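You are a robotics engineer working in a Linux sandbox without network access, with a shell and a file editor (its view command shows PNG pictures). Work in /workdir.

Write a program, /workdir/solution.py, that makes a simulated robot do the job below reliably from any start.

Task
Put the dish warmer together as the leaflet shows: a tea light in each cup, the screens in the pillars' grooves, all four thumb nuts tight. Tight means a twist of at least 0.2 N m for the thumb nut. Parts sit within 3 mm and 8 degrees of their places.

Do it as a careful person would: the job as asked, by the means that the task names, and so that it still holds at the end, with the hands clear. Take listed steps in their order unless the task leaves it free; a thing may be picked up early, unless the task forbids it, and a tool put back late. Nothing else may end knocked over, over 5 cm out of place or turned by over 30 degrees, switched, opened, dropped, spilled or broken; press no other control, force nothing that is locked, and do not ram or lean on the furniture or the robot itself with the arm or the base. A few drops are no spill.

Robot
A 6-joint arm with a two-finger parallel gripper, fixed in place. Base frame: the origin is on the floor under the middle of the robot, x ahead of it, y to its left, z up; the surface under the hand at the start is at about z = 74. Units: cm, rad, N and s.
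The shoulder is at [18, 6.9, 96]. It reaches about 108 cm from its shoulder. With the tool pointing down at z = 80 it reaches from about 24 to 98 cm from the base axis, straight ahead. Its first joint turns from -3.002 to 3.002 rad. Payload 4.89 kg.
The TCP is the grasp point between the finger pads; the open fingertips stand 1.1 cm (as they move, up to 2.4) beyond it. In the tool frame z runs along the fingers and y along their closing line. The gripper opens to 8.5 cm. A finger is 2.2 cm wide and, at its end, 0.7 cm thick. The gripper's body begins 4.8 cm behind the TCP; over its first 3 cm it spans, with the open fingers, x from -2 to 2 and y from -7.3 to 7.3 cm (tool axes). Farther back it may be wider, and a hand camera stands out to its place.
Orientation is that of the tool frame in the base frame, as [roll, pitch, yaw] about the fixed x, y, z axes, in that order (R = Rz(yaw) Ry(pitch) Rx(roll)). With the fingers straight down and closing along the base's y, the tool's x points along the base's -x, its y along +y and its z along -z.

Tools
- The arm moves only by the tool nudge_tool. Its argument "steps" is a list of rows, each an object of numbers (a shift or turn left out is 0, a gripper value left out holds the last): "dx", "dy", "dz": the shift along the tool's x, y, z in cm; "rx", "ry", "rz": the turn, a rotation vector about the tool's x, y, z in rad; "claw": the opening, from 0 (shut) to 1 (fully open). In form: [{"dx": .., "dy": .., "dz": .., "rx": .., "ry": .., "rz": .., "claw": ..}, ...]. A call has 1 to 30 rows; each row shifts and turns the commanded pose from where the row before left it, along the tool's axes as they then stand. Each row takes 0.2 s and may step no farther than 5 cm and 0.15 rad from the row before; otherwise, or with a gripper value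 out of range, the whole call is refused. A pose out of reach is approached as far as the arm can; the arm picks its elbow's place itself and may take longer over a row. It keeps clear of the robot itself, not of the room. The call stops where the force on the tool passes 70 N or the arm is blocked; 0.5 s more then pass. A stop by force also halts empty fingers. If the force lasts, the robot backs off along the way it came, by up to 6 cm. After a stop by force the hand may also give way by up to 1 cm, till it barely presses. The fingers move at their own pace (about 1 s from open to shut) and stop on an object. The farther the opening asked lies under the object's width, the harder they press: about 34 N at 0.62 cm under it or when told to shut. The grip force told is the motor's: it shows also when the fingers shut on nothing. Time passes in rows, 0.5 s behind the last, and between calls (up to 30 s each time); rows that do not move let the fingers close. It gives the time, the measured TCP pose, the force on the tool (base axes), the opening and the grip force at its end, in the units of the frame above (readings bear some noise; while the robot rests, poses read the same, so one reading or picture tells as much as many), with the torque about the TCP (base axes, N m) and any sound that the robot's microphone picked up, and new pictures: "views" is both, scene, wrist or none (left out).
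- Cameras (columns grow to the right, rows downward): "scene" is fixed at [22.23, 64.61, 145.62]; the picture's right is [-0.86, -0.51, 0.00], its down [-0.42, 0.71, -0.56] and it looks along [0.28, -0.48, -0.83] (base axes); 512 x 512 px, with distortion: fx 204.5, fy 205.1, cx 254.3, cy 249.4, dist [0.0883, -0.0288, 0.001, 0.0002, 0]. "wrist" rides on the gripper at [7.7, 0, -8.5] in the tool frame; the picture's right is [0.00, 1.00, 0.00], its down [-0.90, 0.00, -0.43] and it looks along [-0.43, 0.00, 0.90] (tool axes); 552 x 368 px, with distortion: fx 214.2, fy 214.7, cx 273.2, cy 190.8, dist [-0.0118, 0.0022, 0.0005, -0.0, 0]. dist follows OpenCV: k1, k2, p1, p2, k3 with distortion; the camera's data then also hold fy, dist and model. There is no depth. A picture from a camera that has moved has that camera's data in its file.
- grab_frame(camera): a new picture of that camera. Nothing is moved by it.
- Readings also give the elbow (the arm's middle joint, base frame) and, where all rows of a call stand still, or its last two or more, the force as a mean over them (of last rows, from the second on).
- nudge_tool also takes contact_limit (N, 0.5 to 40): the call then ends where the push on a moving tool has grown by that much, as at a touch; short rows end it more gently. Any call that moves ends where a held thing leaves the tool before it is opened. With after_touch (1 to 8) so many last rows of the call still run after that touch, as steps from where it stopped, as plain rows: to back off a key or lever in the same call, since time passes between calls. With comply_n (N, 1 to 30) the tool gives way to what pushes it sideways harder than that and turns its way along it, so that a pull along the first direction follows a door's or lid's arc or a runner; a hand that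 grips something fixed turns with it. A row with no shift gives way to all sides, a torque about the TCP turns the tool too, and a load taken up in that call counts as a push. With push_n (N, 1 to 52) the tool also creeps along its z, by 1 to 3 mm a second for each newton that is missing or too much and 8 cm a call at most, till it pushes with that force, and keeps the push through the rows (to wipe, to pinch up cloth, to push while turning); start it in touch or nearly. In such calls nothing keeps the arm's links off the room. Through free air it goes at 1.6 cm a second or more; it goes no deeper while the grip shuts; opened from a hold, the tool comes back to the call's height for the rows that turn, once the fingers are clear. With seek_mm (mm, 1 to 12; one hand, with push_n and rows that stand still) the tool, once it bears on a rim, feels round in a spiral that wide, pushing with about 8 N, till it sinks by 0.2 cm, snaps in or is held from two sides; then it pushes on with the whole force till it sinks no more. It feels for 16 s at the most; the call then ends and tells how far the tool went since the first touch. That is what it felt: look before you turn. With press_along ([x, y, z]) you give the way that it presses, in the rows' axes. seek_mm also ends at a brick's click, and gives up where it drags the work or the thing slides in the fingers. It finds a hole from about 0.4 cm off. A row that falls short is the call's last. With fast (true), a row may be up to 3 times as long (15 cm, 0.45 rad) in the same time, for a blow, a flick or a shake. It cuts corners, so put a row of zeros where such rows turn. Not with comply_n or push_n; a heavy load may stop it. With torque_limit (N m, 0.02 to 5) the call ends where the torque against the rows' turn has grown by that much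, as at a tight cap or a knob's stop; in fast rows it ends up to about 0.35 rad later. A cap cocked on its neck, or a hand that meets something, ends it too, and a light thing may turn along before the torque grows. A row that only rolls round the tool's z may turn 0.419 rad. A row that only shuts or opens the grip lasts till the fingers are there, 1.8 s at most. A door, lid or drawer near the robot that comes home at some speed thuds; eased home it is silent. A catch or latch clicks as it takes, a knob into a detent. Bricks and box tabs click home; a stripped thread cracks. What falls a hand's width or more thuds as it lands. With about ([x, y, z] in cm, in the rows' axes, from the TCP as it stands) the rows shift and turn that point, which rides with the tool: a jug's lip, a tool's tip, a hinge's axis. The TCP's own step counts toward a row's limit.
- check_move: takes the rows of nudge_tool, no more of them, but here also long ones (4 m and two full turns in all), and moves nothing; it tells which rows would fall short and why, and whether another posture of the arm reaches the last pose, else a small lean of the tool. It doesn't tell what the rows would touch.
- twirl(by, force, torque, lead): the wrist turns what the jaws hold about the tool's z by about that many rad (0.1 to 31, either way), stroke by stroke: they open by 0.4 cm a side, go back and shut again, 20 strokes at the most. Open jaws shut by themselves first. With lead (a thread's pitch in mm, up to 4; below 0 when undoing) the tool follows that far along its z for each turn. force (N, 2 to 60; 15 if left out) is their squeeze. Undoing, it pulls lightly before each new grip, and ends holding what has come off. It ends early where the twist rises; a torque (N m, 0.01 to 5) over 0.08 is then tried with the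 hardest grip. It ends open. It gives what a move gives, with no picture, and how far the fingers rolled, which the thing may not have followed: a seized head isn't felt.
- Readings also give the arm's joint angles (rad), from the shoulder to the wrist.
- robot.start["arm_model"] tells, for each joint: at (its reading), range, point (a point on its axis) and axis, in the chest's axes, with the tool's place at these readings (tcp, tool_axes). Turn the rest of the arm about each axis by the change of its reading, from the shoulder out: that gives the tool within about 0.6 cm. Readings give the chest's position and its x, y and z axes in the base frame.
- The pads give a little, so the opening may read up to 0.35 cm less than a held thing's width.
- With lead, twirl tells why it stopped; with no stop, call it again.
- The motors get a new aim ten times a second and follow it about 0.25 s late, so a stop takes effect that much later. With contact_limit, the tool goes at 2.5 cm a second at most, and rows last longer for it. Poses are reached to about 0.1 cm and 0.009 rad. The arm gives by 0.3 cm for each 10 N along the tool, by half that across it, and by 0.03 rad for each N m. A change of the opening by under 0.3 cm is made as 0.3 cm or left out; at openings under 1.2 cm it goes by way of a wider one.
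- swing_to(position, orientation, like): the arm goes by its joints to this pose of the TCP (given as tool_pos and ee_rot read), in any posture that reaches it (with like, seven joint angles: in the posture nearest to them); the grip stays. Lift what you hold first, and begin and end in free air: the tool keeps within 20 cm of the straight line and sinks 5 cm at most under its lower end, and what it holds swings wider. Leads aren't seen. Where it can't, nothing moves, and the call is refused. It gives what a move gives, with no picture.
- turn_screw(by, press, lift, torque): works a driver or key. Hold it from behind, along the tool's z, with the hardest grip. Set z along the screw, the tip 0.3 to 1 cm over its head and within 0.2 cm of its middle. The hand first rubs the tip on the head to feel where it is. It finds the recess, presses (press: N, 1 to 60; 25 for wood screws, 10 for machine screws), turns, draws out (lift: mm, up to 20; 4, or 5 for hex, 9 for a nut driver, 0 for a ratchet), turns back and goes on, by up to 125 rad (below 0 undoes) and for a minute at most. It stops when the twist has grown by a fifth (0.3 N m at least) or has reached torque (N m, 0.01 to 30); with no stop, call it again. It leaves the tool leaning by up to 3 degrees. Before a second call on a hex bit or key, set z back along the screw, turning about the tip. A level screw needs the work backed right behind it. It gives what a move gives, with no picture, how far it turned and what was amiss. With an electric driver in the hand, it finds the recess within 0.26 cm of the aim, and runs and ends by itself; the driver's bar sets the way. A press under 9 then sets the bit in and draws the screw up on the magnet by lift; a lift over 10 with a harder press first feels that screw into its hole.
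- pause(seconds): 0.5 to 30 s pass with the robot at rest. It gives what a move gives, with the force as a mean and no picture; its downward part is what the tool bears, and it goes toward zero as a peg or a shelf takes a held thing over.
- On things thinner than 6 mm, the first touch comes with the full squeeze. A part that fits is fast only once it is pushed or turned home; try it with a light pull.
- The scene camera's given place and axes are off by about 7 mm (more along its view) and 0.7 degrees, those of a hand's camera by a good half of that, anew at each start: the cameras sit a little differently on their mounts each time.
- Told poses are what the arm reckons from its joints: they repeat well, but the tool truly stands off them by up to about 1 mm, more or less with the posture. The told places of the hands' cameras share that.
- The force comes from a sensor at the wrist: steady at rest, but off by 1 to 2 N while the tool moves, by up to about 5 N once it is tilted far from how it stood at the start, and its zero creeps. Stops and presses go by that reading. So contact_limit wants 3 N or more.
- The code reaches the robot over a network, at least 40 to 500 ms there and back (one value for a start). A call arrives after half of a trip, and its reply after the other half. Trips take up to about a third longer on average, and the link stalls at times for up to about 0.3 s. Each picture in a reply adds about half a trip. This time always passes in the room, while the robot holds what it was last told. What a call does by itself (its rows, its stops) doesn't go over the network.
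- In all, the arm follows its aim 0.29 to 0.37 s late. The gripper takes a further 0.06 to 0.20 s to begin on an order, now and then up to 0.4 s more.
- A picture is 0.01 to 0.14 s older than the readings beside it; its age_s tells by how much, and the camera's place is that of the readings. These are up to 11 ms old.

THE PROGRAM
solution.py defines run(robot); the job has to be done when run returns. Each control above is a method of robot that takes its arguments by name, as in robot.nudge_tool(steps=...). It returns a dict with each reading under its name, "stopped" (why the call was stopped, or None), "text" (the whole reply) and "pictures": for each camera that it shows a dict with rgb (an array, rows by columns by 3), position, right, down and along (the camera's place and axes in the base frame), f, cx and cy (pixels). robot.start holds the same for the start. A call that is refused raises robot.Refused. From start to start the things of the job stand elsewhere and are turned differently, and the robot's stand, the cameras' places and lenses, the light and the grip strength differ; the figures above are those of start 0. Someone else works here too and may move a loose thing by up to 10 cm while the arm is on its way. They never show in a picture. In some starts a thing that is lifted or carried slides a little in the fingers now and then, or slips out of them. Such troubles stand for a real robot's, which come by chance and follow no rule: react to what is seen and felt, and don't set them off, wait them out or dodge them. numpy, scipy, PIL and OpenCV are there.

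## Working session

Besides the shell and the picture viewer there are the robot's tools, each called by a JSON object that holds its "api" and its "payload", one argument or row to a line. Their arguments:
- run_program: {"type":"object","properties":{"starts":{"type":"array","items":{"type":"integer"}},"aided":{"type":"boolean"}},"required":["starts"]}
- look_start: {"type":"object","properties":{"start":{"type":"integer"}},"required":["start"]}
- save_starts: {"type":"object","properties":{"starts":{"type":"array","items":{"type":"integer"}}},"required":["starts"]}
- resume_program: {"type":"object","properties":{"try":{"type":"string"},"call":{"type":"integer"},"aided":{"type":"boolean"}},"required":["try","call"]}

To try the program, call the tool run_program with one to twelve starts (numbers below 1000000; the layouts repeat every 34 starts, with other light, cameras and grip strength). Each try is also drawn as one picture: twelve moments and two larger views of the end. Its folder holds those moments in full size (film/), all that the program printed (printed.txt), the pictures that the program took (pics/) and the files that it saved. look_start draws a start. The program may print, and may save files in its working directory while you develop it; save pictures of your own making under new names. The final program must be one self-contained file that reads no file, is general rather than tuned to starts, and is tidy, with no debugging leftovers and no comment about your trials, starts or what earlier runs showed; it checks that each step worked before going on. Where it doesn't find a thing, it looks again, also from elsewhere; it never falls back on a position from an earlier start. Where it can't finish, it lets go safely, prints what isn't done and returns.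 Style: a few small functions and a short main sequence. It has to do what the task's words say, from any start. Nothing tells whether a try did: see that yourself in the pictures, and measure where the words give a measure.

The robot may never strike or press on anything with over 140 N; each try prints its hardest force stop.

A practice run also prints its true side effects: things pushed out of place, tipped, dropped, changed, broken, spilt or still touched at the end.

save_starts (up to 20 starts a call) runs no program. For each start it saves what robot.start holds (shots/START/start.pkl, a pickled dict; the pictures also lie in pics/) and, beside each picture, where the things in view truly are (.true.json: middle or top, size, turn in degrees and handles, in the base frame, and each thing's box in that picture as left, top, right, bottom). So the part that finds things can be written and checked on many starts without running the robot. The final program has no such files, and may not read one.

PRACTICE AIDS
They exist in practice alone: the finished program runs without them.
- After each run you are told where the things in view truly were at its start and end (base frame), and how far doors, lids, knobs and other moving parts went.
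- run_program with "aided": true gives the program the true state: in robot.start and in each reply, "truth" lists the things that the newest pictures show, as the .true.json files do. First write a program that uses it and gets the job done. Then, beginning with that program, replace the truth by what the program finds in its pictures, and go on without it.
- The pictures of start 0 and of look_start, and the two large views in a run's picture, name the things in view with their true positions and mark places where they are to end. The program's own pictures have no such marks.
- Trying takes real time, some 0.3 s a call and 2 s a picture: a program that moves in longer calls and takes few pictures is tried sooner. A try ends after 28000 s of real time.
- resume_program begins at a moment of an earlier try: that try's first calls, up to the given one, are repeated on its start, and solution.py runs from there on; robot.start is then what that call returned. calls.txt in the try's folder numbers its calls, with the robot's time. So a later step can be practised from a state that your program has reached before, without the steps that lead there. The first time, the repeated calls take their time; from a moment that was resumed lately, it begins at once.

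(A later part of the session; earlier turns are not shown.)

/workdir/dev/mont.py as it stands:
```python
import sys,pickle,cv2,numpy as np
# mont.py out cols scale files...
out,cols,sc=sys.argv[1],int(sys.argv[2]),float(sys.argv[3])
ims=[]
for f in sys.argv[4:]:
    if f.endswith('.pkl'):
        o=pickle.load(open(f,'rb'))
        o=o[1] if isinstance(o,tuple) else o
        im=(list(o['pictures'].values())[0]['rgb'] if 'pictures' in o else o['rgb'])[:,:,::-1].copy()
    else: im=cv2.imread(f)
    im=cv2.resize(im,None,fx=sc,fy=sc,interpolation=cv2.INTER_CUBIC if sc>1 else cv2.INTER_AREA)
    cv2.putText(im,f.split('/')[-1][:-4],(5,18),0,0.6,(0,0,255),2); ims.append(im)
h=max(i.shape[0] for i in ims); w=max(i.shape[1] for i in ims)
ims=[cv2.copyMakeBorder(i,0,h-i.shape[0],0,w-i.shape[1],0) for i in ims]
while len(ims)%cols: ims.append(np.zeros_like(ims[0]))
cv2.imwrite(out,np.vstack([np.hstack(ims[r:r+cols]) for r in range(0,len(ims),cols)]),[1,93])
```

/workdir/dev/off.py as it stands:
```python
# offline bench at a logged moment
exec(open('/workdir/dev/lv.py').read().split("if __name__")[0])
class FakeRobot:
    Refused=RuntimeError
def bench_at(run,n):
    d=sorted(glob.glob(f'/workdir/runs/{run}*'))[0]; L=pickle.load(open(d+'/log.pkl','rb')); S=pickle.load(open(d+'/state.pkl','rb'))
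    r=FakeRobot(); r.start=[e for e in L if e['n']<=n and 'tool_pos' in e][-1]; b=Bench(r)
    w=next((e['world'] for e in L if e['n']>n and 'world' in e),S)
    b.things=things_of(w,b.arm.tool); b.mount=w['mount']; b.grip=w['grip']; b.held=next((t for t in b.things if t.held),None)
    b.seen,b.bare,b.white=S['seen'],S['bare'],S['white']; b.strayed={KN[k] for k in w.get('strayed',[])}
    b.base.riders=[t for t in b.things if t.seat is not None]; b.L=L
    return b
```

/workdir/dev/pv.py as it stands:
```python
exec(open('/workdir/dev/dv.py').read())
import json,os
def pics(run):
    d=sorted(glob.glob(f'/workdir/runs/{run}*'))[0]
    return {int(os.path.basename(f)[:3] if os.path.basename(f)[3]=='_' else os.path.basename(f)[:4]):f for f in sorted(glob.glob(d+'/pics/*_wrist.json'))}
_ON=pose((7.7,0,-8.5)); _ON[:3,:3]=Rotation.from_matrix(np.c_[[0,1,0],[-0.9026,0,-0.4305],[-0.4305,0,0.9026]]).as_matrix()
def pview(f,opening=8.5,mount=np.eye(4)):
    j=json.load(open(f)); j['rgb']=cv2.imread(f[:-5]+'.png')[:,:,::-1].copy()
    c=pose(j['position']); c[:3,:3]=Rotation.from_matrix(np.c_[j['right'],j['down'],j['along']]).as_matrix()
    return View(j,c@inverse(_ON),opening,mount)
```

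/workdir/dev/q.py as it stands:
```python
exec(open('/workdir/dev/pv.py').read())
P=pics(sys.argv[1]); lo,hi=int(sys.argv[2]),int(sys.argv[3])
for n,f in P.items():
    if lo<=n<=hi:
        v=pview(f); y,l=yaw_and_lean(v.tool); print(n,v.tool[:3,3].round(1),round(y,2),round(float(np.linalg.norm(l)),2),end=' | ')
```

{"api": "run_program", "payload": {
  "starts": [83,76]
}}

```text
start 83: the program ran to its end; ended at 790 s after 261 calls; force stops 0; side effects: none; picture: runs/047_start83/film.png
truly, at the start (base frame, cm): warmer base middle [67.4, -27.7, 78.5], turned -111.0 degrees; candle cup middle [44.5, -62.1, 74.7], turned 130.0 degrees; tea light middle [77.6, -64.7, 74.9], turned 79.0 degrees; candle cup middle [48.0, -44.8, 74.7], turned -78.0 degrees; tea light middle [84.1, -35.5, 74.9], turned -50.0 degrees; candle cup middle [60.8, -57.5, 74.7], turned 53.0 degrees; tea light middle [28.5, -40.8, 74.9], turned -141.0 degrees; grooved pillar middle [53.3, -52.2, 77.1], turned 149.0 degrees; grooved pillar middle [46.5, -35.5, 77.1], turned 175.0 degrees; grooved pillar middle [61.4, -66.7, 77.1], turned -155.0 degrees; grooved pillar middle [57.1, -72.2, 77.1], turned -143.0 degrees; wind screen middle [94.0, -17.7, 76.9], turned -45.0 degrees; wind screen middle [90.5, -21.2, 76.9], turned -45.0 degrees; top grate middle [111.1, -10.3, 75.1], turned 146.0 degrees; thumb nut middle [34.4, -61.4, 74.7], turned -2.0 degrees; thumb nut middle [72.9, -51.6, 74.7], turned -75.0 degrees
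truly, at the end (base frame, cm): warmer base middle [67.4, -27.7, 78.5], turned -111.0 degrees; candle cup middle [67.4, -27.7, 75.9], turned 124.0 degrees; tea light middle [69.9, -21.3, 76.6], turned 150.0 degrees; candle cup middle [64.9, -34.0, 75.9], turned -164.0 degrees; tea light middle [67.3, -27.7, 76.6], turned -57.0 degrees; candle cup middle [69.9, -21.4, 75.9], turned -148.0 degrees; tea light middle [65.0, -34.0, 76.6], turned 168.0 degrees; grooved pillar middle [52.5, -47.6, 75.0], turned 169.0 degrees; grooved pillar middle [66.3, -15.3, 78.3], turned -111.0 degrees; grooved pillar middle [76.5, -19.3, 78.3], turned -110.0 degrees; grooved pillar middle [58.3, -36.1, 78.3], turned 69.0 degrees; wind screen middle [94.0, -17.7, 76.9], turned -45.0 degrees; wind screen middle [90.5, -21.2, 76.9], turned -45.0 degrees; top grate middle [111.1, -10.3, 75.1], turned 146.0 degrees; thumb nut middle [34.4, -61.4, 74.7], turned -2.0 degrees; thumb nut middle [56.4, -47.7, 74.7], turned 169.0 degrees
[95] fetch tea light [ 77.7 -64.6  74.9] up [0. 0. 1.]
[143] Trouble: stopped in row 2: the held thing left the tool; the commanded pose is now the measured one.
[147] DROP grooved pillar bring tool [ 53.6 -52.2  90.7] from [ 53.6 -52.2] on base [-27.9   4.1  16.7] []
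[182] fetch pillar [ 52.5 -47.5  75. ] up [0. 1. 0.]
[204] fetch pillar [ 81.5 -57.   75. ] up [0. 1. 0.]
[227] fetch pillar [104.2 -35.3  75. ] up [0. 1. 0.]
[243] fetch pillar [ 50.6 -47.1  75.4] up [1. 0. 0.]
[245] fetch pillar [ 52.5 -47.5  75. ] up [0. 1. 0.]
[246] fetch pillar [ 97.6 -38.1  75.4] up [1. 0. 0.]
[248] fetch pillar [ 26.  -26.2  77.1] up [0. 0. 1.]
[250] Trouble: the pillar is not where it was seen.
CALL CAP
cpu 179 seated 9

start 76: the program ran to its end; ended at 687 s after 261 calls; force stops 0; side effects: none; picture: runs/047_start76/film.png
truly, at the start (base frame, cm): warmer base middle [59.4, -19.5, 78.5], turned 158.0 degrees; candle cup middle [52.6, -47.4, 74.7], turned -132.0 degrees; tea light middle [75.0, -32.1, 74.9], turned -161.0 degrees; candle cup middle [37.8, -62.0, 74.7], turned 139.0 degrees; tea light middle [27.4, -36.5, 74.9], turned 174.0 degrees; candle cup middle [64.4, -54.9, 74.7], turned -176.0 degrees; tea light middle [31.6, -55.0, 74.9], turned 169.0 degrees; grooved pillar middle [67.2, -68.2, 77.1], turned -63.0 degrees; grooved pillar middle [75.9, -42.9, 77.1], turned 69.0 degrees; grooved pillar middle [41.1, -37.8, 77.1], turned -29.0 degrees; grooved pillar middle [47.1, -62.7, 77.1], turned 43.0 degrees; wind screen middle [83.4, -14.1, 76.9], turned -45.0 degrees; wind screen middle [79.9, -17.6, 76.9], turned -45.0 degrees; top grate middle [98.2, -2.6, 75.1], turned -52.0 degrees; thumb nut middle [60.8, -47.1, 74.7], turned 158.0 degrees; thumb nut middle [47.5, -51.9, 74.7], turned -92.0 degrees
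truly, at the end (base frame, cm): warmer base middle [59.4, -19.5, 78.5], turned 158.0 degrees; candle cup middle [65.6, -22.1, 75.9], turned -139.0 degrees; tea light middle [53.0, -17.1, 76.6], turned -15.0 degrees; candle cup middle [59.3, -19.5, 75.9], turned -138.0 degrees; tea light middle [65.6, -22.1, 76.6], turned -86.0 degrees; candle cup middle [53.0, -17.1, 75.9], turned -3.0 degrees; tea light middle [59.3, -19.4, 76.6], turned -102.0 degrees; grooved pillar middle [71.8, -18.6, 78.3], turned 158.0 degrees; grooved pillar middle [67.7, -28.7, 78.3], turned 158.0 degrees; grooved pillar middle [47.0, -20.5, 78.3], turned -22.0 degrees; grooved pillar middle [51.1, -10.3, 78.3], turned -22.0 degrees; wind screen middle [57.3, -24.7, 77.5], turned -22.0 degrees; wind screen middle [61.5, -14.5, 77.5], turned 158.0 degrees; top grate middle [98.2, -2.6, 75.1], turned -52.0 degrees; thumb nut middle [60.8, -47.1, 74.7], turned 158.0 degrees; thumb nut middle [47.5, -51.9, 74.7], turned -92.0 degrees
[144] Trouble: stopped in row 26: the held thing left the tool; the commanded pose is now the measured one.
[148] DROP grooved pillar bring tool [ 56.  -32.   93.6] from [ 46.7 -63. ] on base [-1.4 12.9 19.6] []
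[157] Trouble: stopped in row 2: the held thing left the tool; the commanded pose is now the measured one.
[161] DROP grooved pillar bring tool [ 55.1 -34.7  82.8] from [ 55.4 -34.4] on base [-1.6 15.7  8.8] []
[197] fetch pillar [ 66.6 -69.3  77.1] up [0. 0. 1.]
CALL CAP
cpu 49 seated 11
```

View /workdir/runs/046_start84/film.png

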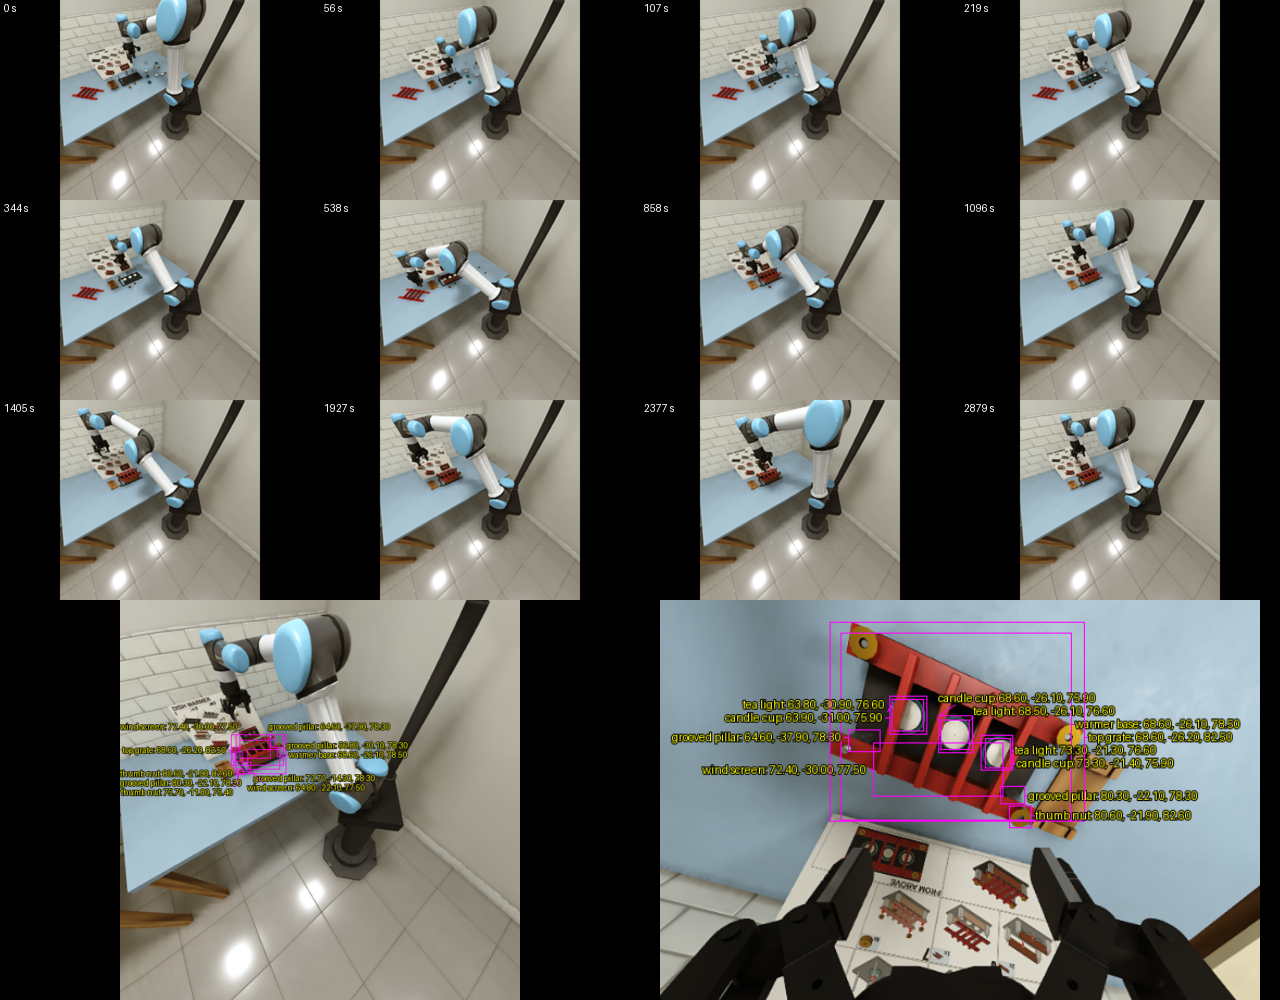

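```bash
cd /workdir && cat dev/cl.py; python3 dev/cl.py 047_start83 176 250 | cut -c1-170 | head -90
```

```text
# cl.py run a b : calls in the base's frame
exec(open('/workdir/dev/off.py').read())
run,a,b=sys.argv[1],int(sys.argv[2]),int(sys.argv[3]); B=bench_at(run,a); I=inverse(B.base.pose)
for e in B.L:
    if a<=e['n']<=b and 'tool_pos' in e:
        T=I@toolof(e); print(e['n'],e['stack'][-2:],len(e['kw'].get('steps',[])),T[:3,3].round(2),'z',T[:3,2].round(2),'y',T[:3,1].round(2),'F',(I[:3,:3]@e['contact_force']).round(1),e['gripper_width'],(e.get('stopped') or '')[:40])
176 ['put_on_rods', 'bring'] 1 [-11.47   5.46  17.31] z [ 0.  0. -1.] y [-0. -1. -0.] F [ 0.5  0.1 -0.8] 2.0 
177 ['lower', 'lower'] 1 [-11.37   5.43  15.37] z [ 0.  0. -1.] y [-0. -1. -0.] F [ 0.3 -0.3 -0.1] 2.0 
178 ['lower', 'lower'] 2 [-11.45   5.39  14.09] z [ 0.  0. -1.] y [-0. -1. -0.] F [0.4 0.6 0. ] 2.0 
179 ['lower', 'lower'] 8 [-11.46   5.4    6.94] z [ 0.  0. -1.] y [-0. -1. -0.] F [ 0.5 -0.5  1.7] 2.0 stopped in row 8: the force on the tool 
180 ['install', 'let_go'] 2 [-11.46   5.4    6.94] z [ 0.  0. -1.] y [-0. -1. -0.] F [ 0.5 -0.5  1.1] 3.08 
181 ['install', 'let_go'] 6 [-11.45   5.43  13.95] z [ 0.  0. -1.] y [-0. -1. -0.] F [-0.1 -0.5 -0.5] 3.08 
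182 ['install', 'check_seat'] 12 [-11.73   7.42  14.01] z [ 0. -0. -1.] y [-0.97 -0.26 -0.  ] F [-0.1 -0.7  0.5] 8.49 
183 ['pick_out', 'survey'] 22 [-16.21  -4.03  29.99] z [ 0.07  0.24 -0.97] y [ 0.96 -0.27 -0.  ] F [-0.   0.3 -1.4] 8.49 
184 ['pick_out', 'survey'] 11 [ 20.94 -15.13  29.96] z [ 0.  0. -1.] y [0.98 0.2  0.  ] F [-0.9 -0.2  0.6] 8.49 
185 ['pick_out', 'survey'] 11 [-1.85 17.46 30.07] z [ 0.03  0.25 -0.97] y [ 0.99 -0.11  0.  ] F [ 0.4 -0.1 -0.8] 8.49 
186 ['pick_out', 'survey'] 11 [-37.7    5.92  29.99] z [-0.  0. -1.] y [ 0.83 -0.56 -0.  ] F [ 0.9 -0.2  0.1] 8.49 
187 ['pick_out', 'survey'] 19 [ 33.79 -11.26  29.94] z [ 0.  0. -1.] y [0.93 0.36 0.  ] F [-0.1  0.4  0.7] 8.49 
188 ['pick_out', 'survey'] 11 [ -5.84 -16.26  29.98] z [ 0. -0. -1.] y [ 0.99 -0.12  0.  ] F [0.5 0.1 0.2] 8.49 
189 ['pick_out', 'survey'] 13 [-24.16  25.71  30.03] z [ 0.14  0.2  -0.97] y [ 0.83 -0.56  0.  ] F [ 0.3 -0.1 -0.9] 8.49 
190 ['pick_out', 'survey'] 10 [-31.52  -9.04  30.06] z [ 0. -0. -1.] y [ 0.91 -0.42  0.  ] F [ 0.5 -0.2  0.4] 8.49 
191 ['pick_out', 'survey'] 16 [25.96  9.25 30.02] z [-0.09  0.23 -0.97] y [ 0.94  0.35 -0.  ] F [-0.1 -0.9 -0.2] 8.49 
192 ['pick_out', 'survey'] 8 [45.97 -5.54 29.93] z [-0.  0. -1.] y [ 0.86  0.5  -0.  ] F [0.1 0.  0.2] 8.49 
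193 ['pick_out', 'survey'] 11 [  7.68 -16.77  30.02] z [-0.  0. -1.] y [ 1.    0.04 -0.  ] F [0.6 0.4 1.4] 8.49 
194 ['pick_out', 'survey'] 8 [-18.92 -13.67  30.01] z [-0. -0. -1.] y [ 0.96 -0.27 -0.  ] F [0.3 0.1 1.1] 8.49 
195 ['pick_out', 'survey'] 8 [-43.17  -2.36  30.06] z [-0. -0. -1.] y [ 0.83 -0.56 -0.  ] F [0.5 0.3 0.7] 8.49 
196 ['pick_out', 'survey'] 21 [27.91 37.71 29.95] z [-0.16  0.19 -0.97] y [ 0.77  0.63 -0.  ] F [-0.8 -0.5  0.3] 8.49 
197 ['pick_out', 'survey'] 18 [-38.71  22.08  30.01] z [-0. -0. -1.] y [ 0.72 -0.69 -0.  ] F [ 0.7 -0.1  0.7] 8.49 
198 ['pick_out', 'survey'] 13 [ 6.6   5.21 30.  ] z [-0.01  0.25 -0.97] y [ 1.    0.04 -0.  ] F [-1.  -0.3 -0.6] 8.49 
199 ['pick_out', 'survey'] 14 [-26.25  44.03  30.03] z [ 0.2   0.15 -0.97] y [ 0.61 -0.79  0.  ] F [ 1.1 -0.3 -0.6] 8.49 
200 ['pick_out', 'survey'] 11 [-13.01   7.47  30.02] z [ 0.07  0.23 -0.97] y [ 0.96 -0.28 -0.  ] F [ 0.4  0.8 -0.8] 8.49 
201 ['pick_out', 'survey'] 15 [43.02 19.11 29.97] z [-0.16  0.19 -0.97] y [ 0.77  0.63 -0.  ] F [-0.2 -0.5  0.2] 8.49 
202 ['pick_out', 'survey'] 9 [13.98 18.16 29.99] z [-0.05  0.24 -0.97] y [ 0.98  0.21 -0.  ] F [ 1.1 -0.2 -0.4] 8.49 
203 ['pick_out', 'survey'] 8 [18.94 -5.36 30.07] z [ 0. -0. -1.] y [0.98 0.21 0.  ] F [0.3 0.1 0.7] 8.49 
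204 ['pick_out', 'survey'] 8 [-4.71 -6.39 30.07] z [-0. -0. -1.] y [ 0.99 -0.11 -0.  ] F [ 1.  -0.3  0.3] 8.49 
205 ['pick_out', 'survey'] 8 [-22.28  10.93  30.01] z [ 0.1   0.22 -0.97] y [ 0.91 -0.42 -0.01] F [ 1.1  0.1 -1.2] 8.49 
206 ['pick_out', 'survey'] 14 [ 20.93 -15.06  30.04] z [ 0. -0. -1.] y [ 0.98  0.2  -0.  ] F [-0.3 -0.2 -0.2] 8.49 
207 ['pick_out', 'survey'] 14 [-31.6   -9.04  30.  ] z [ 0.  0. -1.] y [ 0.91 -0.42  0.  ] F [ 0.6 -1.3  0.4] 8.49 
208 ['pick_out', 'survey'] 13 [ 6.12 17.17 30.01] z [-0.01  0.25 -0.97] y [ 1.    0.05 -0.  ] F [ 0.2 -0.6 -0.8] 8.49 
209 ['pick_out', 'survey'] 11 [ 33.8  -11.33  30.07] z [-0. -0. -1.] y [ 0.93  0.36 -0.  ] F [-0.3  0.4  0. ] 8.49 
210 ['pick_out', 'survey'] 8 [  7.62 -16.79  30.05] z [ 0. -0. -1.] y [1.   0.05 0.  ] F [0.4 0.4 0.6] 8.49 
211 ['pick_out', 'survey'] 11 [45.94 -5.52 30.05] z [-0. -0. -1.] y [ 0.87  0.5  -0.  ] F [-0.1 -0.7  0.3] 8.49 
212 ['pick_out', 'survey'] 8 [25.97  9.21 30.03] z [-0.09  0.23 -0.97] y [0.93 0.36 0.  ] F [ 0.6 -0.4 -0.2] 8.49 
213 ['pick_out', 'survey'] 16 [-30.41  30.69  30.04] z [ 0.17  0.18 -0.97] y [ 0.73 -0.68  0.  ] F [ 0.9  0.2 -1. ] 8.49 
214 ['pick_out', 'survey'] 10 [-43.23  -2.53  30.14] z [ 0.  0. -1.] y [ 0.83 -0.56  0.  ] F [ 0.1  0.  -0.1] 8.49 
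215 ['pick_out', 'survey'] 8 [-18.98 -13.79  30.09] z [ 0.  0. -1.] y [ 0.96 -0.27  0.  ] F [-0.5  0.   1. ] 8.49 
216 ['pick_out', 'survey'] 5 [ -5.84 -16.38  30.05] z [-0. -0. -1.] y [ 0.99 -0.12 -0.  ] F [-0.3  0.1  0.7] 8.49 
217 ['pick_out', 'survey'] 14 [17.36 31.62 30.06] z [-0.09  0.23 -0.97] y [ 0.93  0.36 -0.  ] F [-0.6 -0.4 -0.7] 8.49 
218 ['pick_out', 'survey'] 15 [-38.7   22.02  30.02] z [ 0. -0. -1.] y [ 0.73 -0.69  0.  ] F [ 1.  -0.5  0.1] 8.49 
219 ['pick_out', 'survey'] 9 [-29.54  49.05  29.99] z [ 0.22  0.12 -0.97] y [ 0.47 -0.88  0.  ] F [ 1.1 -0.6 -0.7] 8.49 
220 ['pick_out', 'survey'] 15 [ 6.61  5.21 30.05] z [-0.01  0.25 -0.97] y [ 1.    0.04 -0.  ] F [-0.8  0.  -0.8] 8.49 
221 ['pick_out', 'survey'] 7 [-9.78 19.05 30.03] z [ 0.07  0.24 -0.97] y [ 0.96 -0.27  0.  ] F [ 0.9 -0.3 -1. ] 8.49 
222 ['pick_out', 'survey'] 9 [-37.69   5.95  30.01] z [ 0.14  0.2  -0.97] y [ 0.83 -0.56  0.  ] F [ 1.1 -0.4 -0.7] 8.49 
223 ['pick_out', 'survey'] 8 [-13.03   7.46  30.06] z [ 0.07  0.24 -0.97] y [ 0.96 -0.28 -0.  ] F [-0.4  0.1 -1.2] 8.49 
224 ['pick_out', 'survey'] 15 [43.08 19.04 30.05] z [-0.16  0.2  -0.97] y [0.78 0.63 0.  ] F [-0.3 -0.9 -1. ] 8.49 
225 ['pick_out', 'survey'] 10 [18.86 -5.38 30.11] z [-0.  0. -1.] y [ 0.98  0.21 -0.  ] F [ 0.  -0.4  0.4] 8.49 
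226 ['pick_out', 'survey'] 10 [-16.27  -4.03  30.05] z [ 0.07  0.24 -0.97] y [ 0.96 -0.27  0.  ] F [ 0.  -0.3 -0.5] 8.49 
227 ['pick_out', 'survey'] 8 [ 7.19 -6.76 30.08] z [-0.01  0.24 -0.97] y [ 1.    0.05 -0.  ] F [-0.2 -0.8 -0.7] 8.49 
228 ['pick_out', 'survey'] 10 [-27.34   0.1   30.04] z [ 0.11  0.22 -0.97] y [ 0.91 -0.42  0.  ] F [ 1.1 -0.2 -1.2] 8.49 
229 ['pick_out', 'survey'] 14 [ 20.94 -15.04  30.03] z [ 0. -0. -1.] y [0.98 0.2  0.  ] F [-0.3  0.3  0.5] 8.49 
230 ['pick_out', 'survey'] 13 [-0.48 29.41 30.02] z [ 0.03  0.25 -0.97] y [ 0.99 -0.12 -0.  ] F [ 0.4 -0.5 -1.2] 8.49 
231 ['pick_out', 'survey'] 13 [-19.   -13.69  30.05] z [ 0. -0. -1.] y [ 0.96 -0.27  0.  ] F [ 0.8  0.5 -0.1] 8.49 
232 ['pick_out', 'survey'] 14 [ 33.84 -11.26  30.  ] z [-0.  0. -1.] y [ 0.93  0.36 -0.  ] F [ 0.2 -0.2  0.3] 8.49 
233 ['pick_out', 'survey'] 8 [  7.57 -16.73  30.06] z [ 0.01 -0.   -1.  ] y [1.   0.05 0.01] F [0.6 0.1 0.8] 8.49 
234 ['pick_out', 'survey'] 16 [-38.71  21.97  30.  ] z [ 0. -0. -1.] y [ 0.73 -0.68  0.01] F [ 0.9 -0.7  0.6] 8.49 
235 ['pick_out', 'survey'] 8 [-43.22  -2.48  30.  ] z [ 0. -0. -1.] y [ 0.83 -0.56  0.  ] F [0.7 0.3 0.3] 8.49 
236 ['pick_out', 'survey'] 22 [45.96 -5.4  30.01] z [-0. -0. -1.] y [ 0.87  0.5  -0.  ] F [0.1 0.3 0.5] 8.49 
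237 ['pick_out', 'survey'] 8 [25.87  9.31 29.97] z [-0.09  0.23 -0.97] y [0.93 0.36 0.  ] F [ 1.  -0.1  0. ] 8.49 
238 ['pick_out', 'survey'] 12 [ -5.87 -16.28  29.99] z [-0.  0. -1.] y [ 0.99 -0.11 -0.  ] F [ 0.5 -0.5  0. ] 8.49 
239 ['pick_out', 'survey'] 8 [-31.54  -9.12  30.06] z [-0.  0. -1.] y [ 0.91 -0.42 -0.  ] F [ 0.5 -0.5  0.2] 8.49 
240 ['pick_out', 'survey'] 10 [-17.31  21.76  30.  ] z [ 0.1   0.23 -0.97] y [ 0.91 -0.42 -0.  ] F [ 0.6 -0.7 -1.3] 8.49 
241 ['pick_out', 'survey'] 7 [-3.27  5.54 30.09] z [ 0.03  0.24 -0.97] y [ 0.99 -0.12 -0.  ] F [-0.3  0.3 -0.7] 8.49 
242 ['pick_out', 'survey'] 12 [27.74 37.84 30.06] z [-0.15  0.19 -0.97] y [0.77 0.63 0.  ] F [-0.4 -0.6 -0.2] 8.49 
243 ['pick_out', 'survey'] 16 [-29.72  49.03  30.01] z [ 0.22  0.12 -0.97] y [ 0.48 -0.88  0.  ] F [ 1.2 -0.8 -1. ] 8.49 
244 ['fetch', 'take'] 10 [-30.92   7.51  13.31] z [ 0.69  0.13 -0.71] y [ 0.17 -0.98 -0.  ] F [ 0.6  0.6 -3.5] 3.73 
245 ['fetch', 'take'] 4 [-30.97   7.5    7.61] z [ 0.7   0.12 -0.71] y [ 0.17 -0.99 -0.  ] F [ 0.4 -0.7 -2.5] 3.73 
246 ['pick_out', 'survey'] 12 [-27.31  -0.    30.03] z [ 0.1   0.23 -0.97] y [ 0.91 -0.42 -0.  ] F [-0.  -0.2 -1.5] 8.51 
247 ['pick_out', 'survey'] 14 [ 21.04 -14.99  29.96] z [ 0.  0. -1.] y [0.98 0.21 0.  ] F [ 0.1 -0.2  0.7] 8.51 
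248 ['pick_out', 'survey'] 10 [14.01 18.28 30.01] z [-0.05  0.24 -0.97] y [0.98 0.21 0.  ] F [ 0.6 -1.2 -0.7] 8.51 
249 ['fetch', 'take'] 9 [-14.29  37.43  13.57] z [ 0.1   0.24 -0.97] y [ 0.92 -0.4  -0.  ] F [ 0.5 -0.7 -0.9] 3.75 
250 ['fetch', 'take'] 3 [-14.28  37.49  12.38] z [ 0.1   0.24 -0.97] y [ 0.92 -0.4  -0.  ] F [ 0.2 -0.2 -0.4] 3.75 
```

```bash
cd /workdir && python3 dev/lv.py 047_start83 3 0.9 145-149 180-186
```

```text
(no output)
```

View /workdir/dev/out/a.jpg

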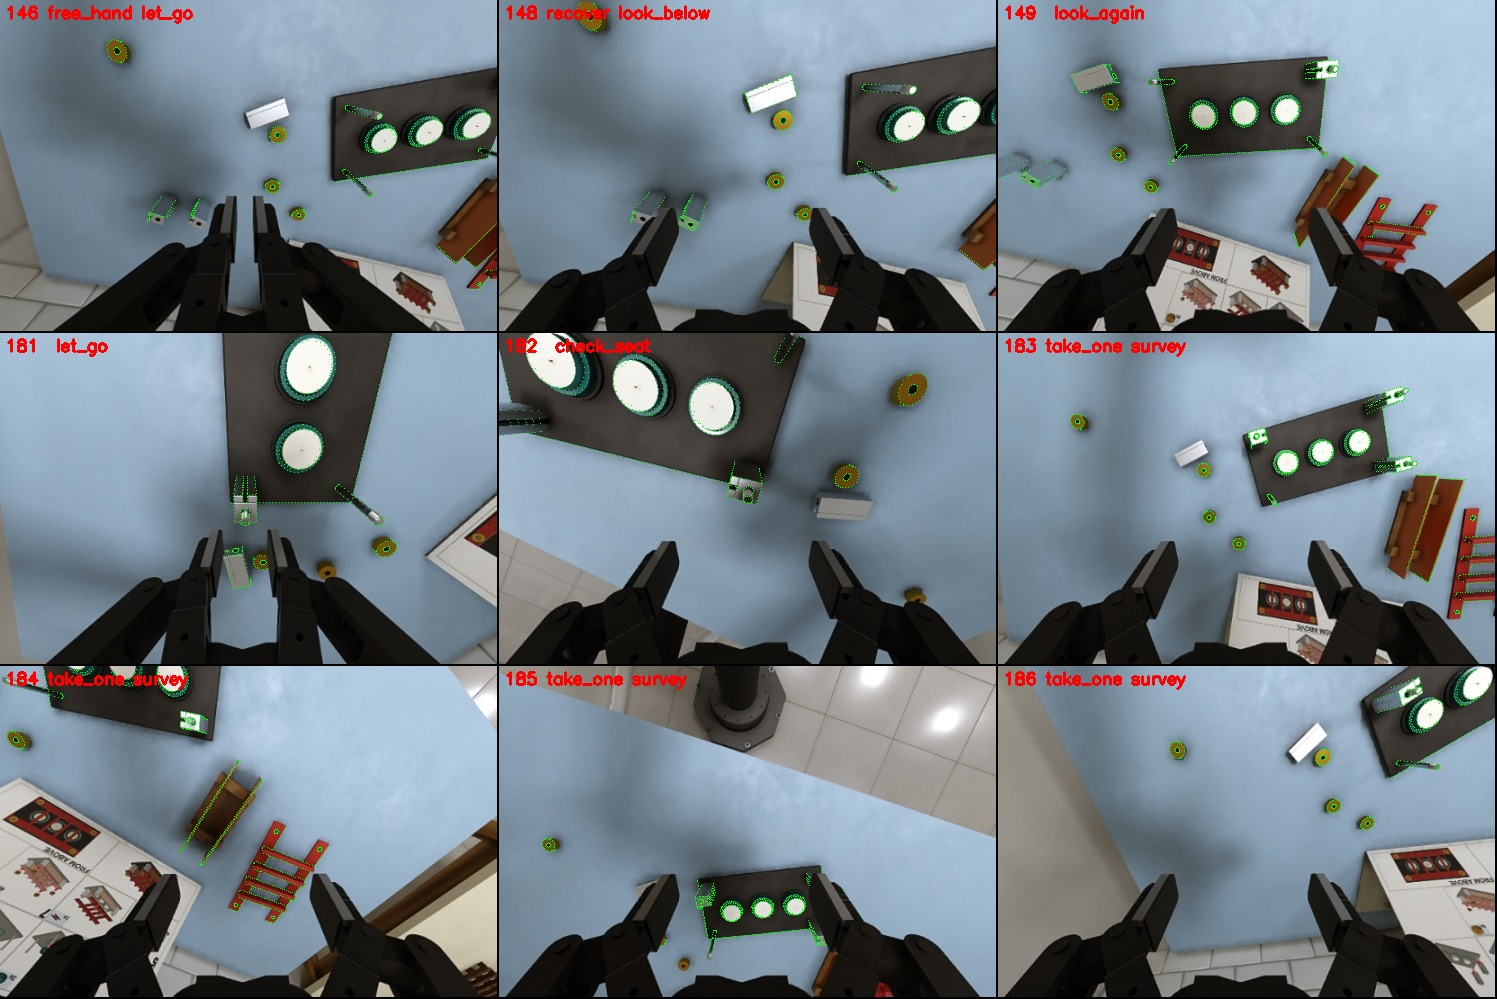

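```bash
cd /workdir && grep -n twirl runs/046_start84/calls.txt | tr '\n' ' '; python3 dev/q.py 046_start84 335 420
```

```text
279:279 675.3 s twirl 280:280 739.2 s twirl 281:281 802.4 s twirl 297:297 858.3 s twirl 320:320 975.2 s twirl 321:321 1038.9 s twirl 322:322 1073.9 s twirl 345:345 1192.0 s twirl 346:346 1255.7 s twirl 347:347 1331.7 s twirl 335 [ 60.4 -18.6  83.8] 2.36 0.0 | 338 [ 60.4 -18.5  76.8] 2.36 0.0 | 341 [ 71.5 -25.5  91.8] 0.26 0.0 | 342 [ 80.3 -22.1  88.4] 0.26 0.0 | 349 [ 80.3 -22.1  92.6] 0.09 0.01 | 350 [ 83.3 -21.7  94. ] 0.09 0.0 | 351 [ 71.3 -27.4 101. ] -0.39 0.0 | 352 [ 81.9 -20.3  92.1] 0.91 0.0 | 353 [ 80.2 -20.1  92.1] 1.81 0.0 | 354 [ 71.4 -27.4  98. ] -0.39 0.01 | 355 [ 71.4 -27.4  98. ] -0.39 0.01 | 356 [ 70.  -23.5  98. ] 1.11 0.01 | 357 [ 69.9 -23.5  98. ] 1.1 0.01 | 359 [ 64.4 -11.5  83.8] -0.79 0.0 | 362 [ 64.5 -11.6  76.9] -0.79 0.0 | 365 [ 71.5 -25.5  91.9] 0.26 0.01 | 366 [ 80.7 -22.   88.6] 0.26 0.0 | 377 [ 80.8 -22.   91.8] -0.27 0.02 | 378 [ 81.7 -20.3  91.7] 1.02 0.0 | 380 [ 54.7 -30.7  92. ] -3.06 0.0 | 381 [ 57.4 -32.4  92.1] -1.18 0.0 | 382 [ 71.4 -27.4  97.9] -0.4 0.0 | 384 [ 71.4 -27.4  97.9] -0.4 0.0 | 385 [ 69.9 -23.6  97.9] 1.1 0.0 | 386 [ 69.9 -23.6  97.9] 1.1 0.0 | 388 [ 36.1 -56.3  83.8] -0.52 0.0 | 391 [ 36.1 -56.3  76.8] -0.52 0.0 | 394 [ 66.  -27.7  91.7] -2.62 0.0 | 395 [ 56.7 -30.5  88.3] -2.62 0.0 | 406 [ 56.5 -30.5  91.9] -2.25 0.01 | 407 [ 54.7 -29.7  91.7] 2.74 0.0 | 408 [ 64.9 -40.2  92. ] -1.35 0.0 | 409 [ 63.1 -39.8  92.1] -2.25 0.0 | 410 [ 71.4 -27.4  97.9] -0.4 0.0 | 411 [ 71.4 -27.5  97.9] -0.4 0.0 | 412 [ 69.9 -23.5  97.9] 1.11 0.01 | 413 [ 69.9 -23.5  97.9] 1.1 0.01 | 414 [ 76.2 -23.3 103.9] -0.32 0.25 | 415 [ 50.3 -23.1 103.9] -0.48 0.25 | 416 [ 80.5 -38.8 104. ] -0.48 0.0 | 417 [ 88.9 -13.4 104.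 ] -0.16 0.0 | 418 [ 57.5 -53.2 104. ] -0.8 0.25 | 419 [ 68.   -0.1 103.9] 0.0 0.24 | 420 [ 32.5 -27.3 103.9] -0.8 0.25 | 
```

```bash
cd /workdir && python3 dev/q.py 046_start84 300 335; sed -n 268,312p runs/046_start84/calls.txt | tr '\n' ';'; python3 dev/mont.py dev/out/a.jpg 3 0.9 $(ls runs/046_start84/pics/{31[5-9],32[0-9],33[0-4],341,342,349,350,351}_wrist.png 2>/dev/null | tail -12)
```

```text
310 [ 68.5 -26.1  91.4] -0.78 0.01 | 311 [ 70.4 -25.2  97.1] 0.51 0.0 | 313 [ 25.1 -45.1  83.8] -0.79 0.0 | 316 [ 25.3 -44.9  76.9] -0.79 0.0 | 320 [ 70.1 -23.6  91.8] 1.05 0.0 | 321 [ 72.8 -14.3  88.4] 1.05 0.0 | 332 [ 72.8 -14.2  91.9] 1.34 0.01 | 333 [ 74.8 -14.1  91.7] 0.04 0.0 | 335 [ 60.4 -18.6  83.8] 2.36 0.0 | 268 589.5 s nudge_tool;269 590.8 s nudge_tool;270 594.5 s nudge_tool;271 596.1 s nudge_tool;272 597.5 s nudge_tool;273 598.8 s nudge_tool;274 602.8 s nudge_tool;275 605.0 s nudge_tool;276 606.1 s nudge_tool;277 607.2 s nudge_tool;278 608.8 s nudge_tool;279 675.3 s twirl;280 739.2 s twirl;281 802.4 s twirl;282 803.9 s nudge_tool;283 805.9 s nudge_tool;284 809.3 s nudge_tool;285 814.4 s nudge_tool;286 815.9 s nudge_tool;287 817.5 s nudge_tool;288 821.1 s nudge_tool;289 822.8 s nudge_tool;290 824.1 s nudge_tool;291 825.4 s nudge_tool;292 830.1 s nudge_tool;293 832.1 s nudge_tool;294 833.4 s nudge_tool;295 834.5 s nudge_tool;296 836.0 s nudge_tool;297 858.3 s twirl;298 860.0 s nudge_tool;299 862.0 s nudge_tool;300 863.5 s nudge_tool;301 866.9 s nudge_tool;302 870.3 s nudge_tool;303 873.1 s nudge_tool;304 877.9 s nudge_tool;305 879.5 s nudge_tool;306 883.3 s nudge_tool;307 884.9 s nudge_tool;308 889.0 s nudge_tool;309 890.5 s nudge_tool;310 892.4 s nudge_tool;311 896.0 s nudge_tool;312 897.9 s nudge_tool;
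```

View /workdir/dev/out/a.jpg

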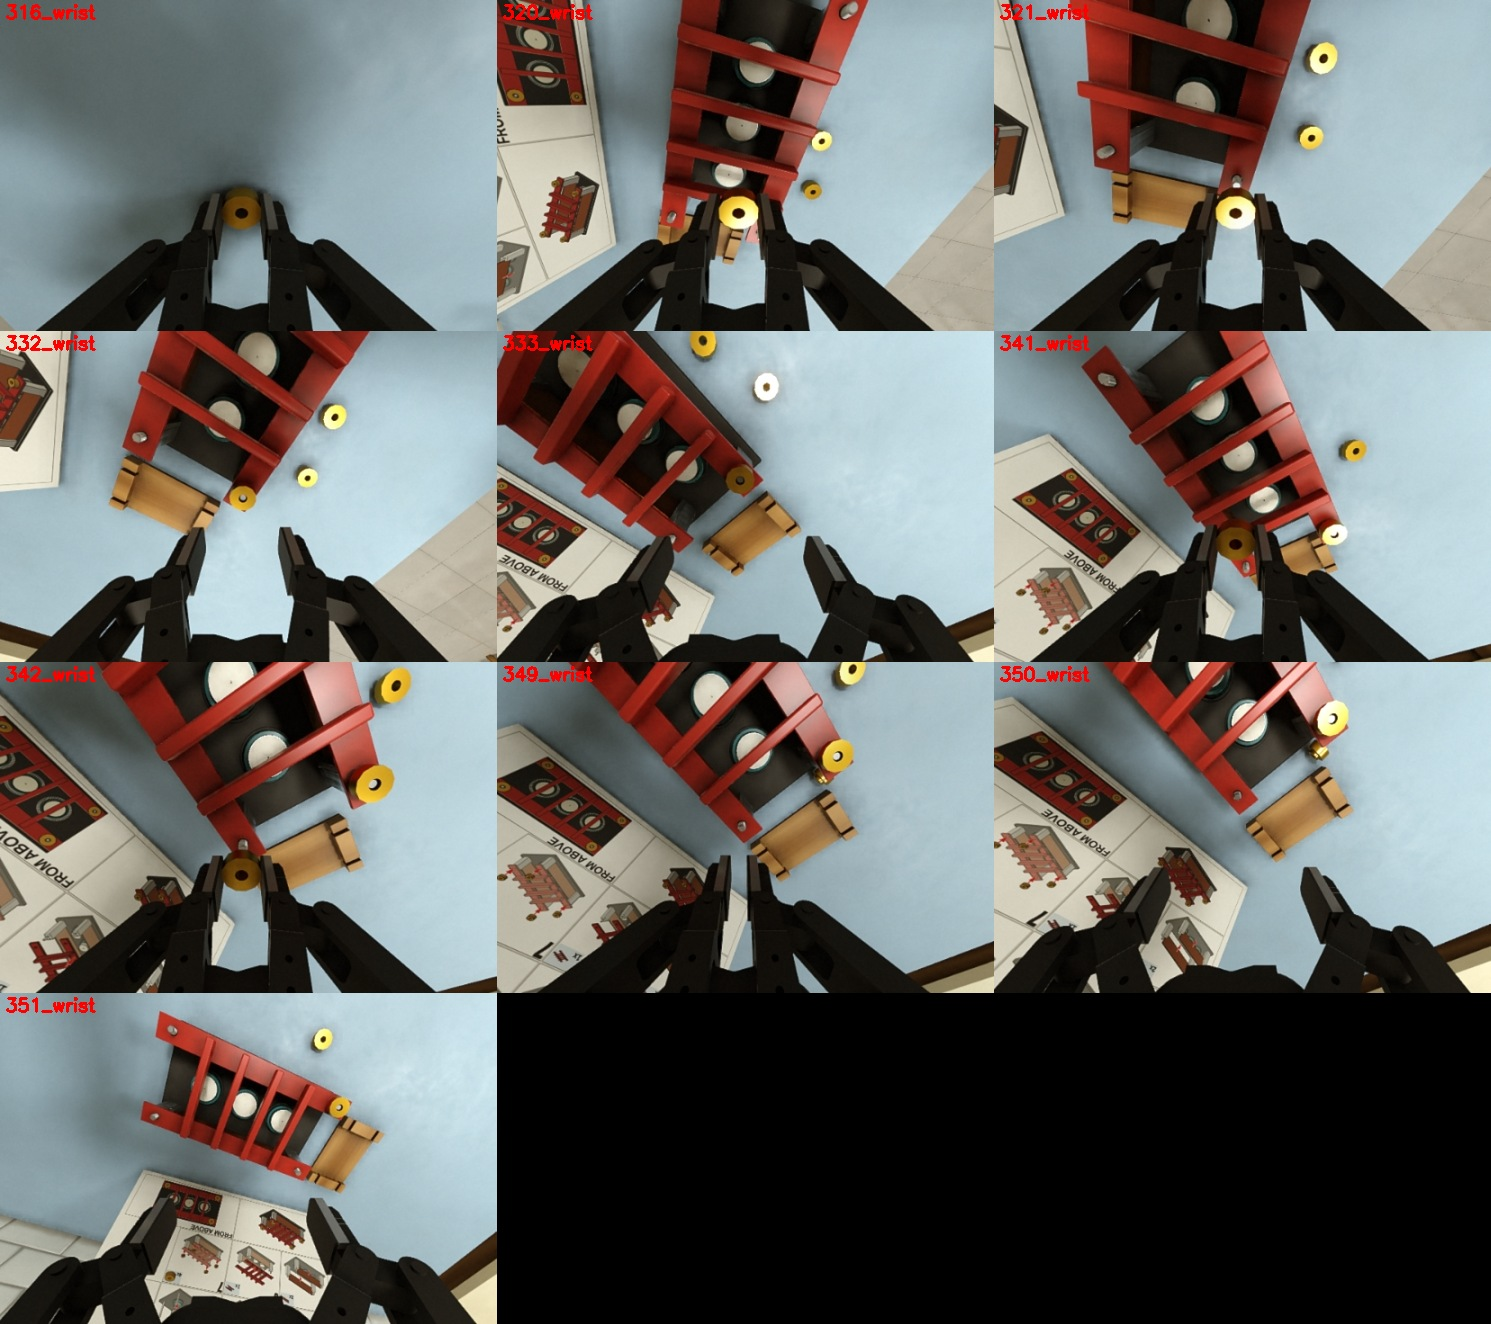

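```bash
cd /workdir && python3 dev/q.py 046_start84 0 32; echo; grep -h "lower thumb" runs/045*/lines.txt | awk '{print $5,$6,$7,$8,$9,$10,$11}' | tr '\n' ';' | cut -c1-3000; echo; python3 dev/q.py 046_start84 336 343;  python3 dev/q.py 046_start84 359 367
```

```text
0 [ 57.3 -23.9 102.2] 0.0 0.0 | 1 [ 65.3 -44.3 104. ] -0.64 0.25 | 2 [ 36.5 -22.7 104. ] -0.64 0.25 | 4 [ 54.2 -68.8 104. ] -0.96 0.0 | 5 [ 88.8 -13.3 104.1] -0.16 0.0 | 7 [ 88.9  13.4 103.9] 0.16 0.0 | 9 [ 33.  -55.9 104. ] -1.12 0.25 | 11 [ 68.   -0.1 104. ] 0.0 0.25 | 13 [ 90.   -0.1 104. ] 0.0 0.0 | 14 [ 71.1 -27.6 103.1] -0.4 0.0 | 16 [ 74.6 -19.3  96. ] -0.4 0.0 | 17 [ 67.6 -35.9  96. ] -0.4 0.0 | 18 [ 67.9 -29.4  92. ] -1.7 0.0 | 20 [ 65.4 -26.8  96. ] -3.0 0.0 | 21 [ 65.4 -26.9  88. ] -3.0 0.0 | 23 [ 65.1 -25.1  90. ] -0.4 0.3 | 25 [ 71.1 -27.6  88. ] -0.4 0.0 | 26 [ 70.2 -24.1  92. ] 0.9 0.0 | 28 [ 66.5 -24.   96. ] 2.2 0.0 | 31 [ 43.6 -23.4  83.9] 0.0 0.0 | 32 [ 43.3 -23.5  83.8] -0.26 0.0 | 
0.1 -> 0.71 True [-0.3, 0.3, 0.6];0.1 -> 0.76 True [0.5, 0.2, 0.5];0.1 -> 0.74 True [0.9, -0.2, 1.6];0.1 -> 0.76 True [-0.3, -0.5, 0.8];0.1 -> 0.75 True [-0.1, -0.1, 0.9];0.1 -> 0.74 True [-0.2, -0.1, 0.0];0.1 -> 0.72 True [0.4, -0.4, -1.2];0.1 -> 0.74 True [0.9, 0.1, 0.4];0.1 -> 0.79 True [-0.3, 0.5, 1.9];0.1 -> 0.76 True [0.7, -0.3, 1.1];0.1 -> 1.0 True [-1.0, 0.0, -0.3];0.1 -> 1.15 True [-0.4, 0.4, 0.7];0.1 -> 0.7 True [-0.5, -0.1, 1.3];0.1 -> 0.73 True [-0.5, -0.3, 0.8];0.1 -> 0.76 True [0.2, 0.4, 1.1];0.1 -> 0.76 True [0.4, 0.0, 1.4];0.1 -> 0.77 True [0.7, 0.2, 0.9];0.1 -> 0.73 True [0.5, -0.4, -0.1];0.1 -> 0.71 True [-0.1, 1.4, 0.2];0.1 -> 0.75 True [-0.4, 0.1, 0.9];0.1 -> 0.73 True [-0.2, -0.5, 0.8];0.1 -> 0.76 True [-0.3, 0.1, 0.9];0.1 -> 0.75 True [0.5, 0.6, 0.6];0.1 -> 0.74 True [-0.4, 0.6, 0.4];0.1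 -> 0.72 True [0.2, 0.5, 0.8];0.1 -> 0.77 True [-0.1, 0.9, 0.5];0.1 -> 0.9 True [-1.8, 2.8, -0.3];0.1 -> 1.14 True [-0.4, 0.4, 1.3];0.1 -> 1.16 True [0.0, -0.1, 1.2];0.1 -> 1.11 True [-0.5, 0.8, 0.8];0.1 -> 0.73 True [-0.5, 0.1, 1.2];0.1 -> 0.73 True [0.2, 0.0, 1.4];0.1 -> 0.74 True [-0.3, 0.6, 1.6];0.1 -> 0.78 True [-0.2, 0.1, 1.5];0.1 -> 1.07 True [0.3, 0.7, -0.8];0.1 -> 1.19 True [0.7, -0.4, 1.2];0.1 -> 1.09 True [-1.0, -1.1, 0.5];0.1 -> 1.17 True [1.0, -0.4, 1.2];0.1 -> 0.86 True [0.9, 0.4, -0.6];0.1 -> 1.16 True [0.3, -0.5, 1.5];0.1 -> 1.15 True [0.3, 0.2, 1.0];0.1 -> 0.7 True [0.3, -0.6, 1.1];0.1 -> 0.72 True [0.4, -0.3, 1.7];0.1 -> 1.09 True [0.3, -0.8, 1.1];0.1 -> 1.07 True [0.7, -0.4, 0.8];0.1 -> 0.62 True [0.6, -0.6, 1.5];0.1 -> 0.75 True [-0.3, -1.0, 1.6];0.1 -> 0.7 True [0.4, -0.3, 0.2];0.1 -> 1.04 True [0.6, -1.0, -1.4];0.1 -> 0.6 True [-2.7, 0.2, -2.3];0.1 -> 0.73 True [0.7, -1.4, 1.1];0.1 -> 0.74 True [0.3, -0.8, 0.5];0.1 -> 0.75 True [0.1, -0.5, 0.5];0.1 -> 0.76 True [0.2, 0.1, 0.9];0.1 -> 0.75 True [0.8, 0.4, 1.3];0.1 -> 0.76 True [1.1, 0.1, 1.5];

338 [ 60.4 -18.5  76.8] 2.36 0.0 | 341 [ 71.5 -25.5  91.8] 0.26 0.0 | 342 [ 80.3 -22.1  88.4] 0.26 0.0 | 359 [ 64.4 -11.5  83.8] -0.79 0.0 | 362 [ 64.5 -11.6  76.9] -0.79 0.0 | 365 [ 71.5 -25.5  91.9] 0.26 0.01 | 366 [ 80.7 -22.   88.6] 0.26 0.0 | 
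```

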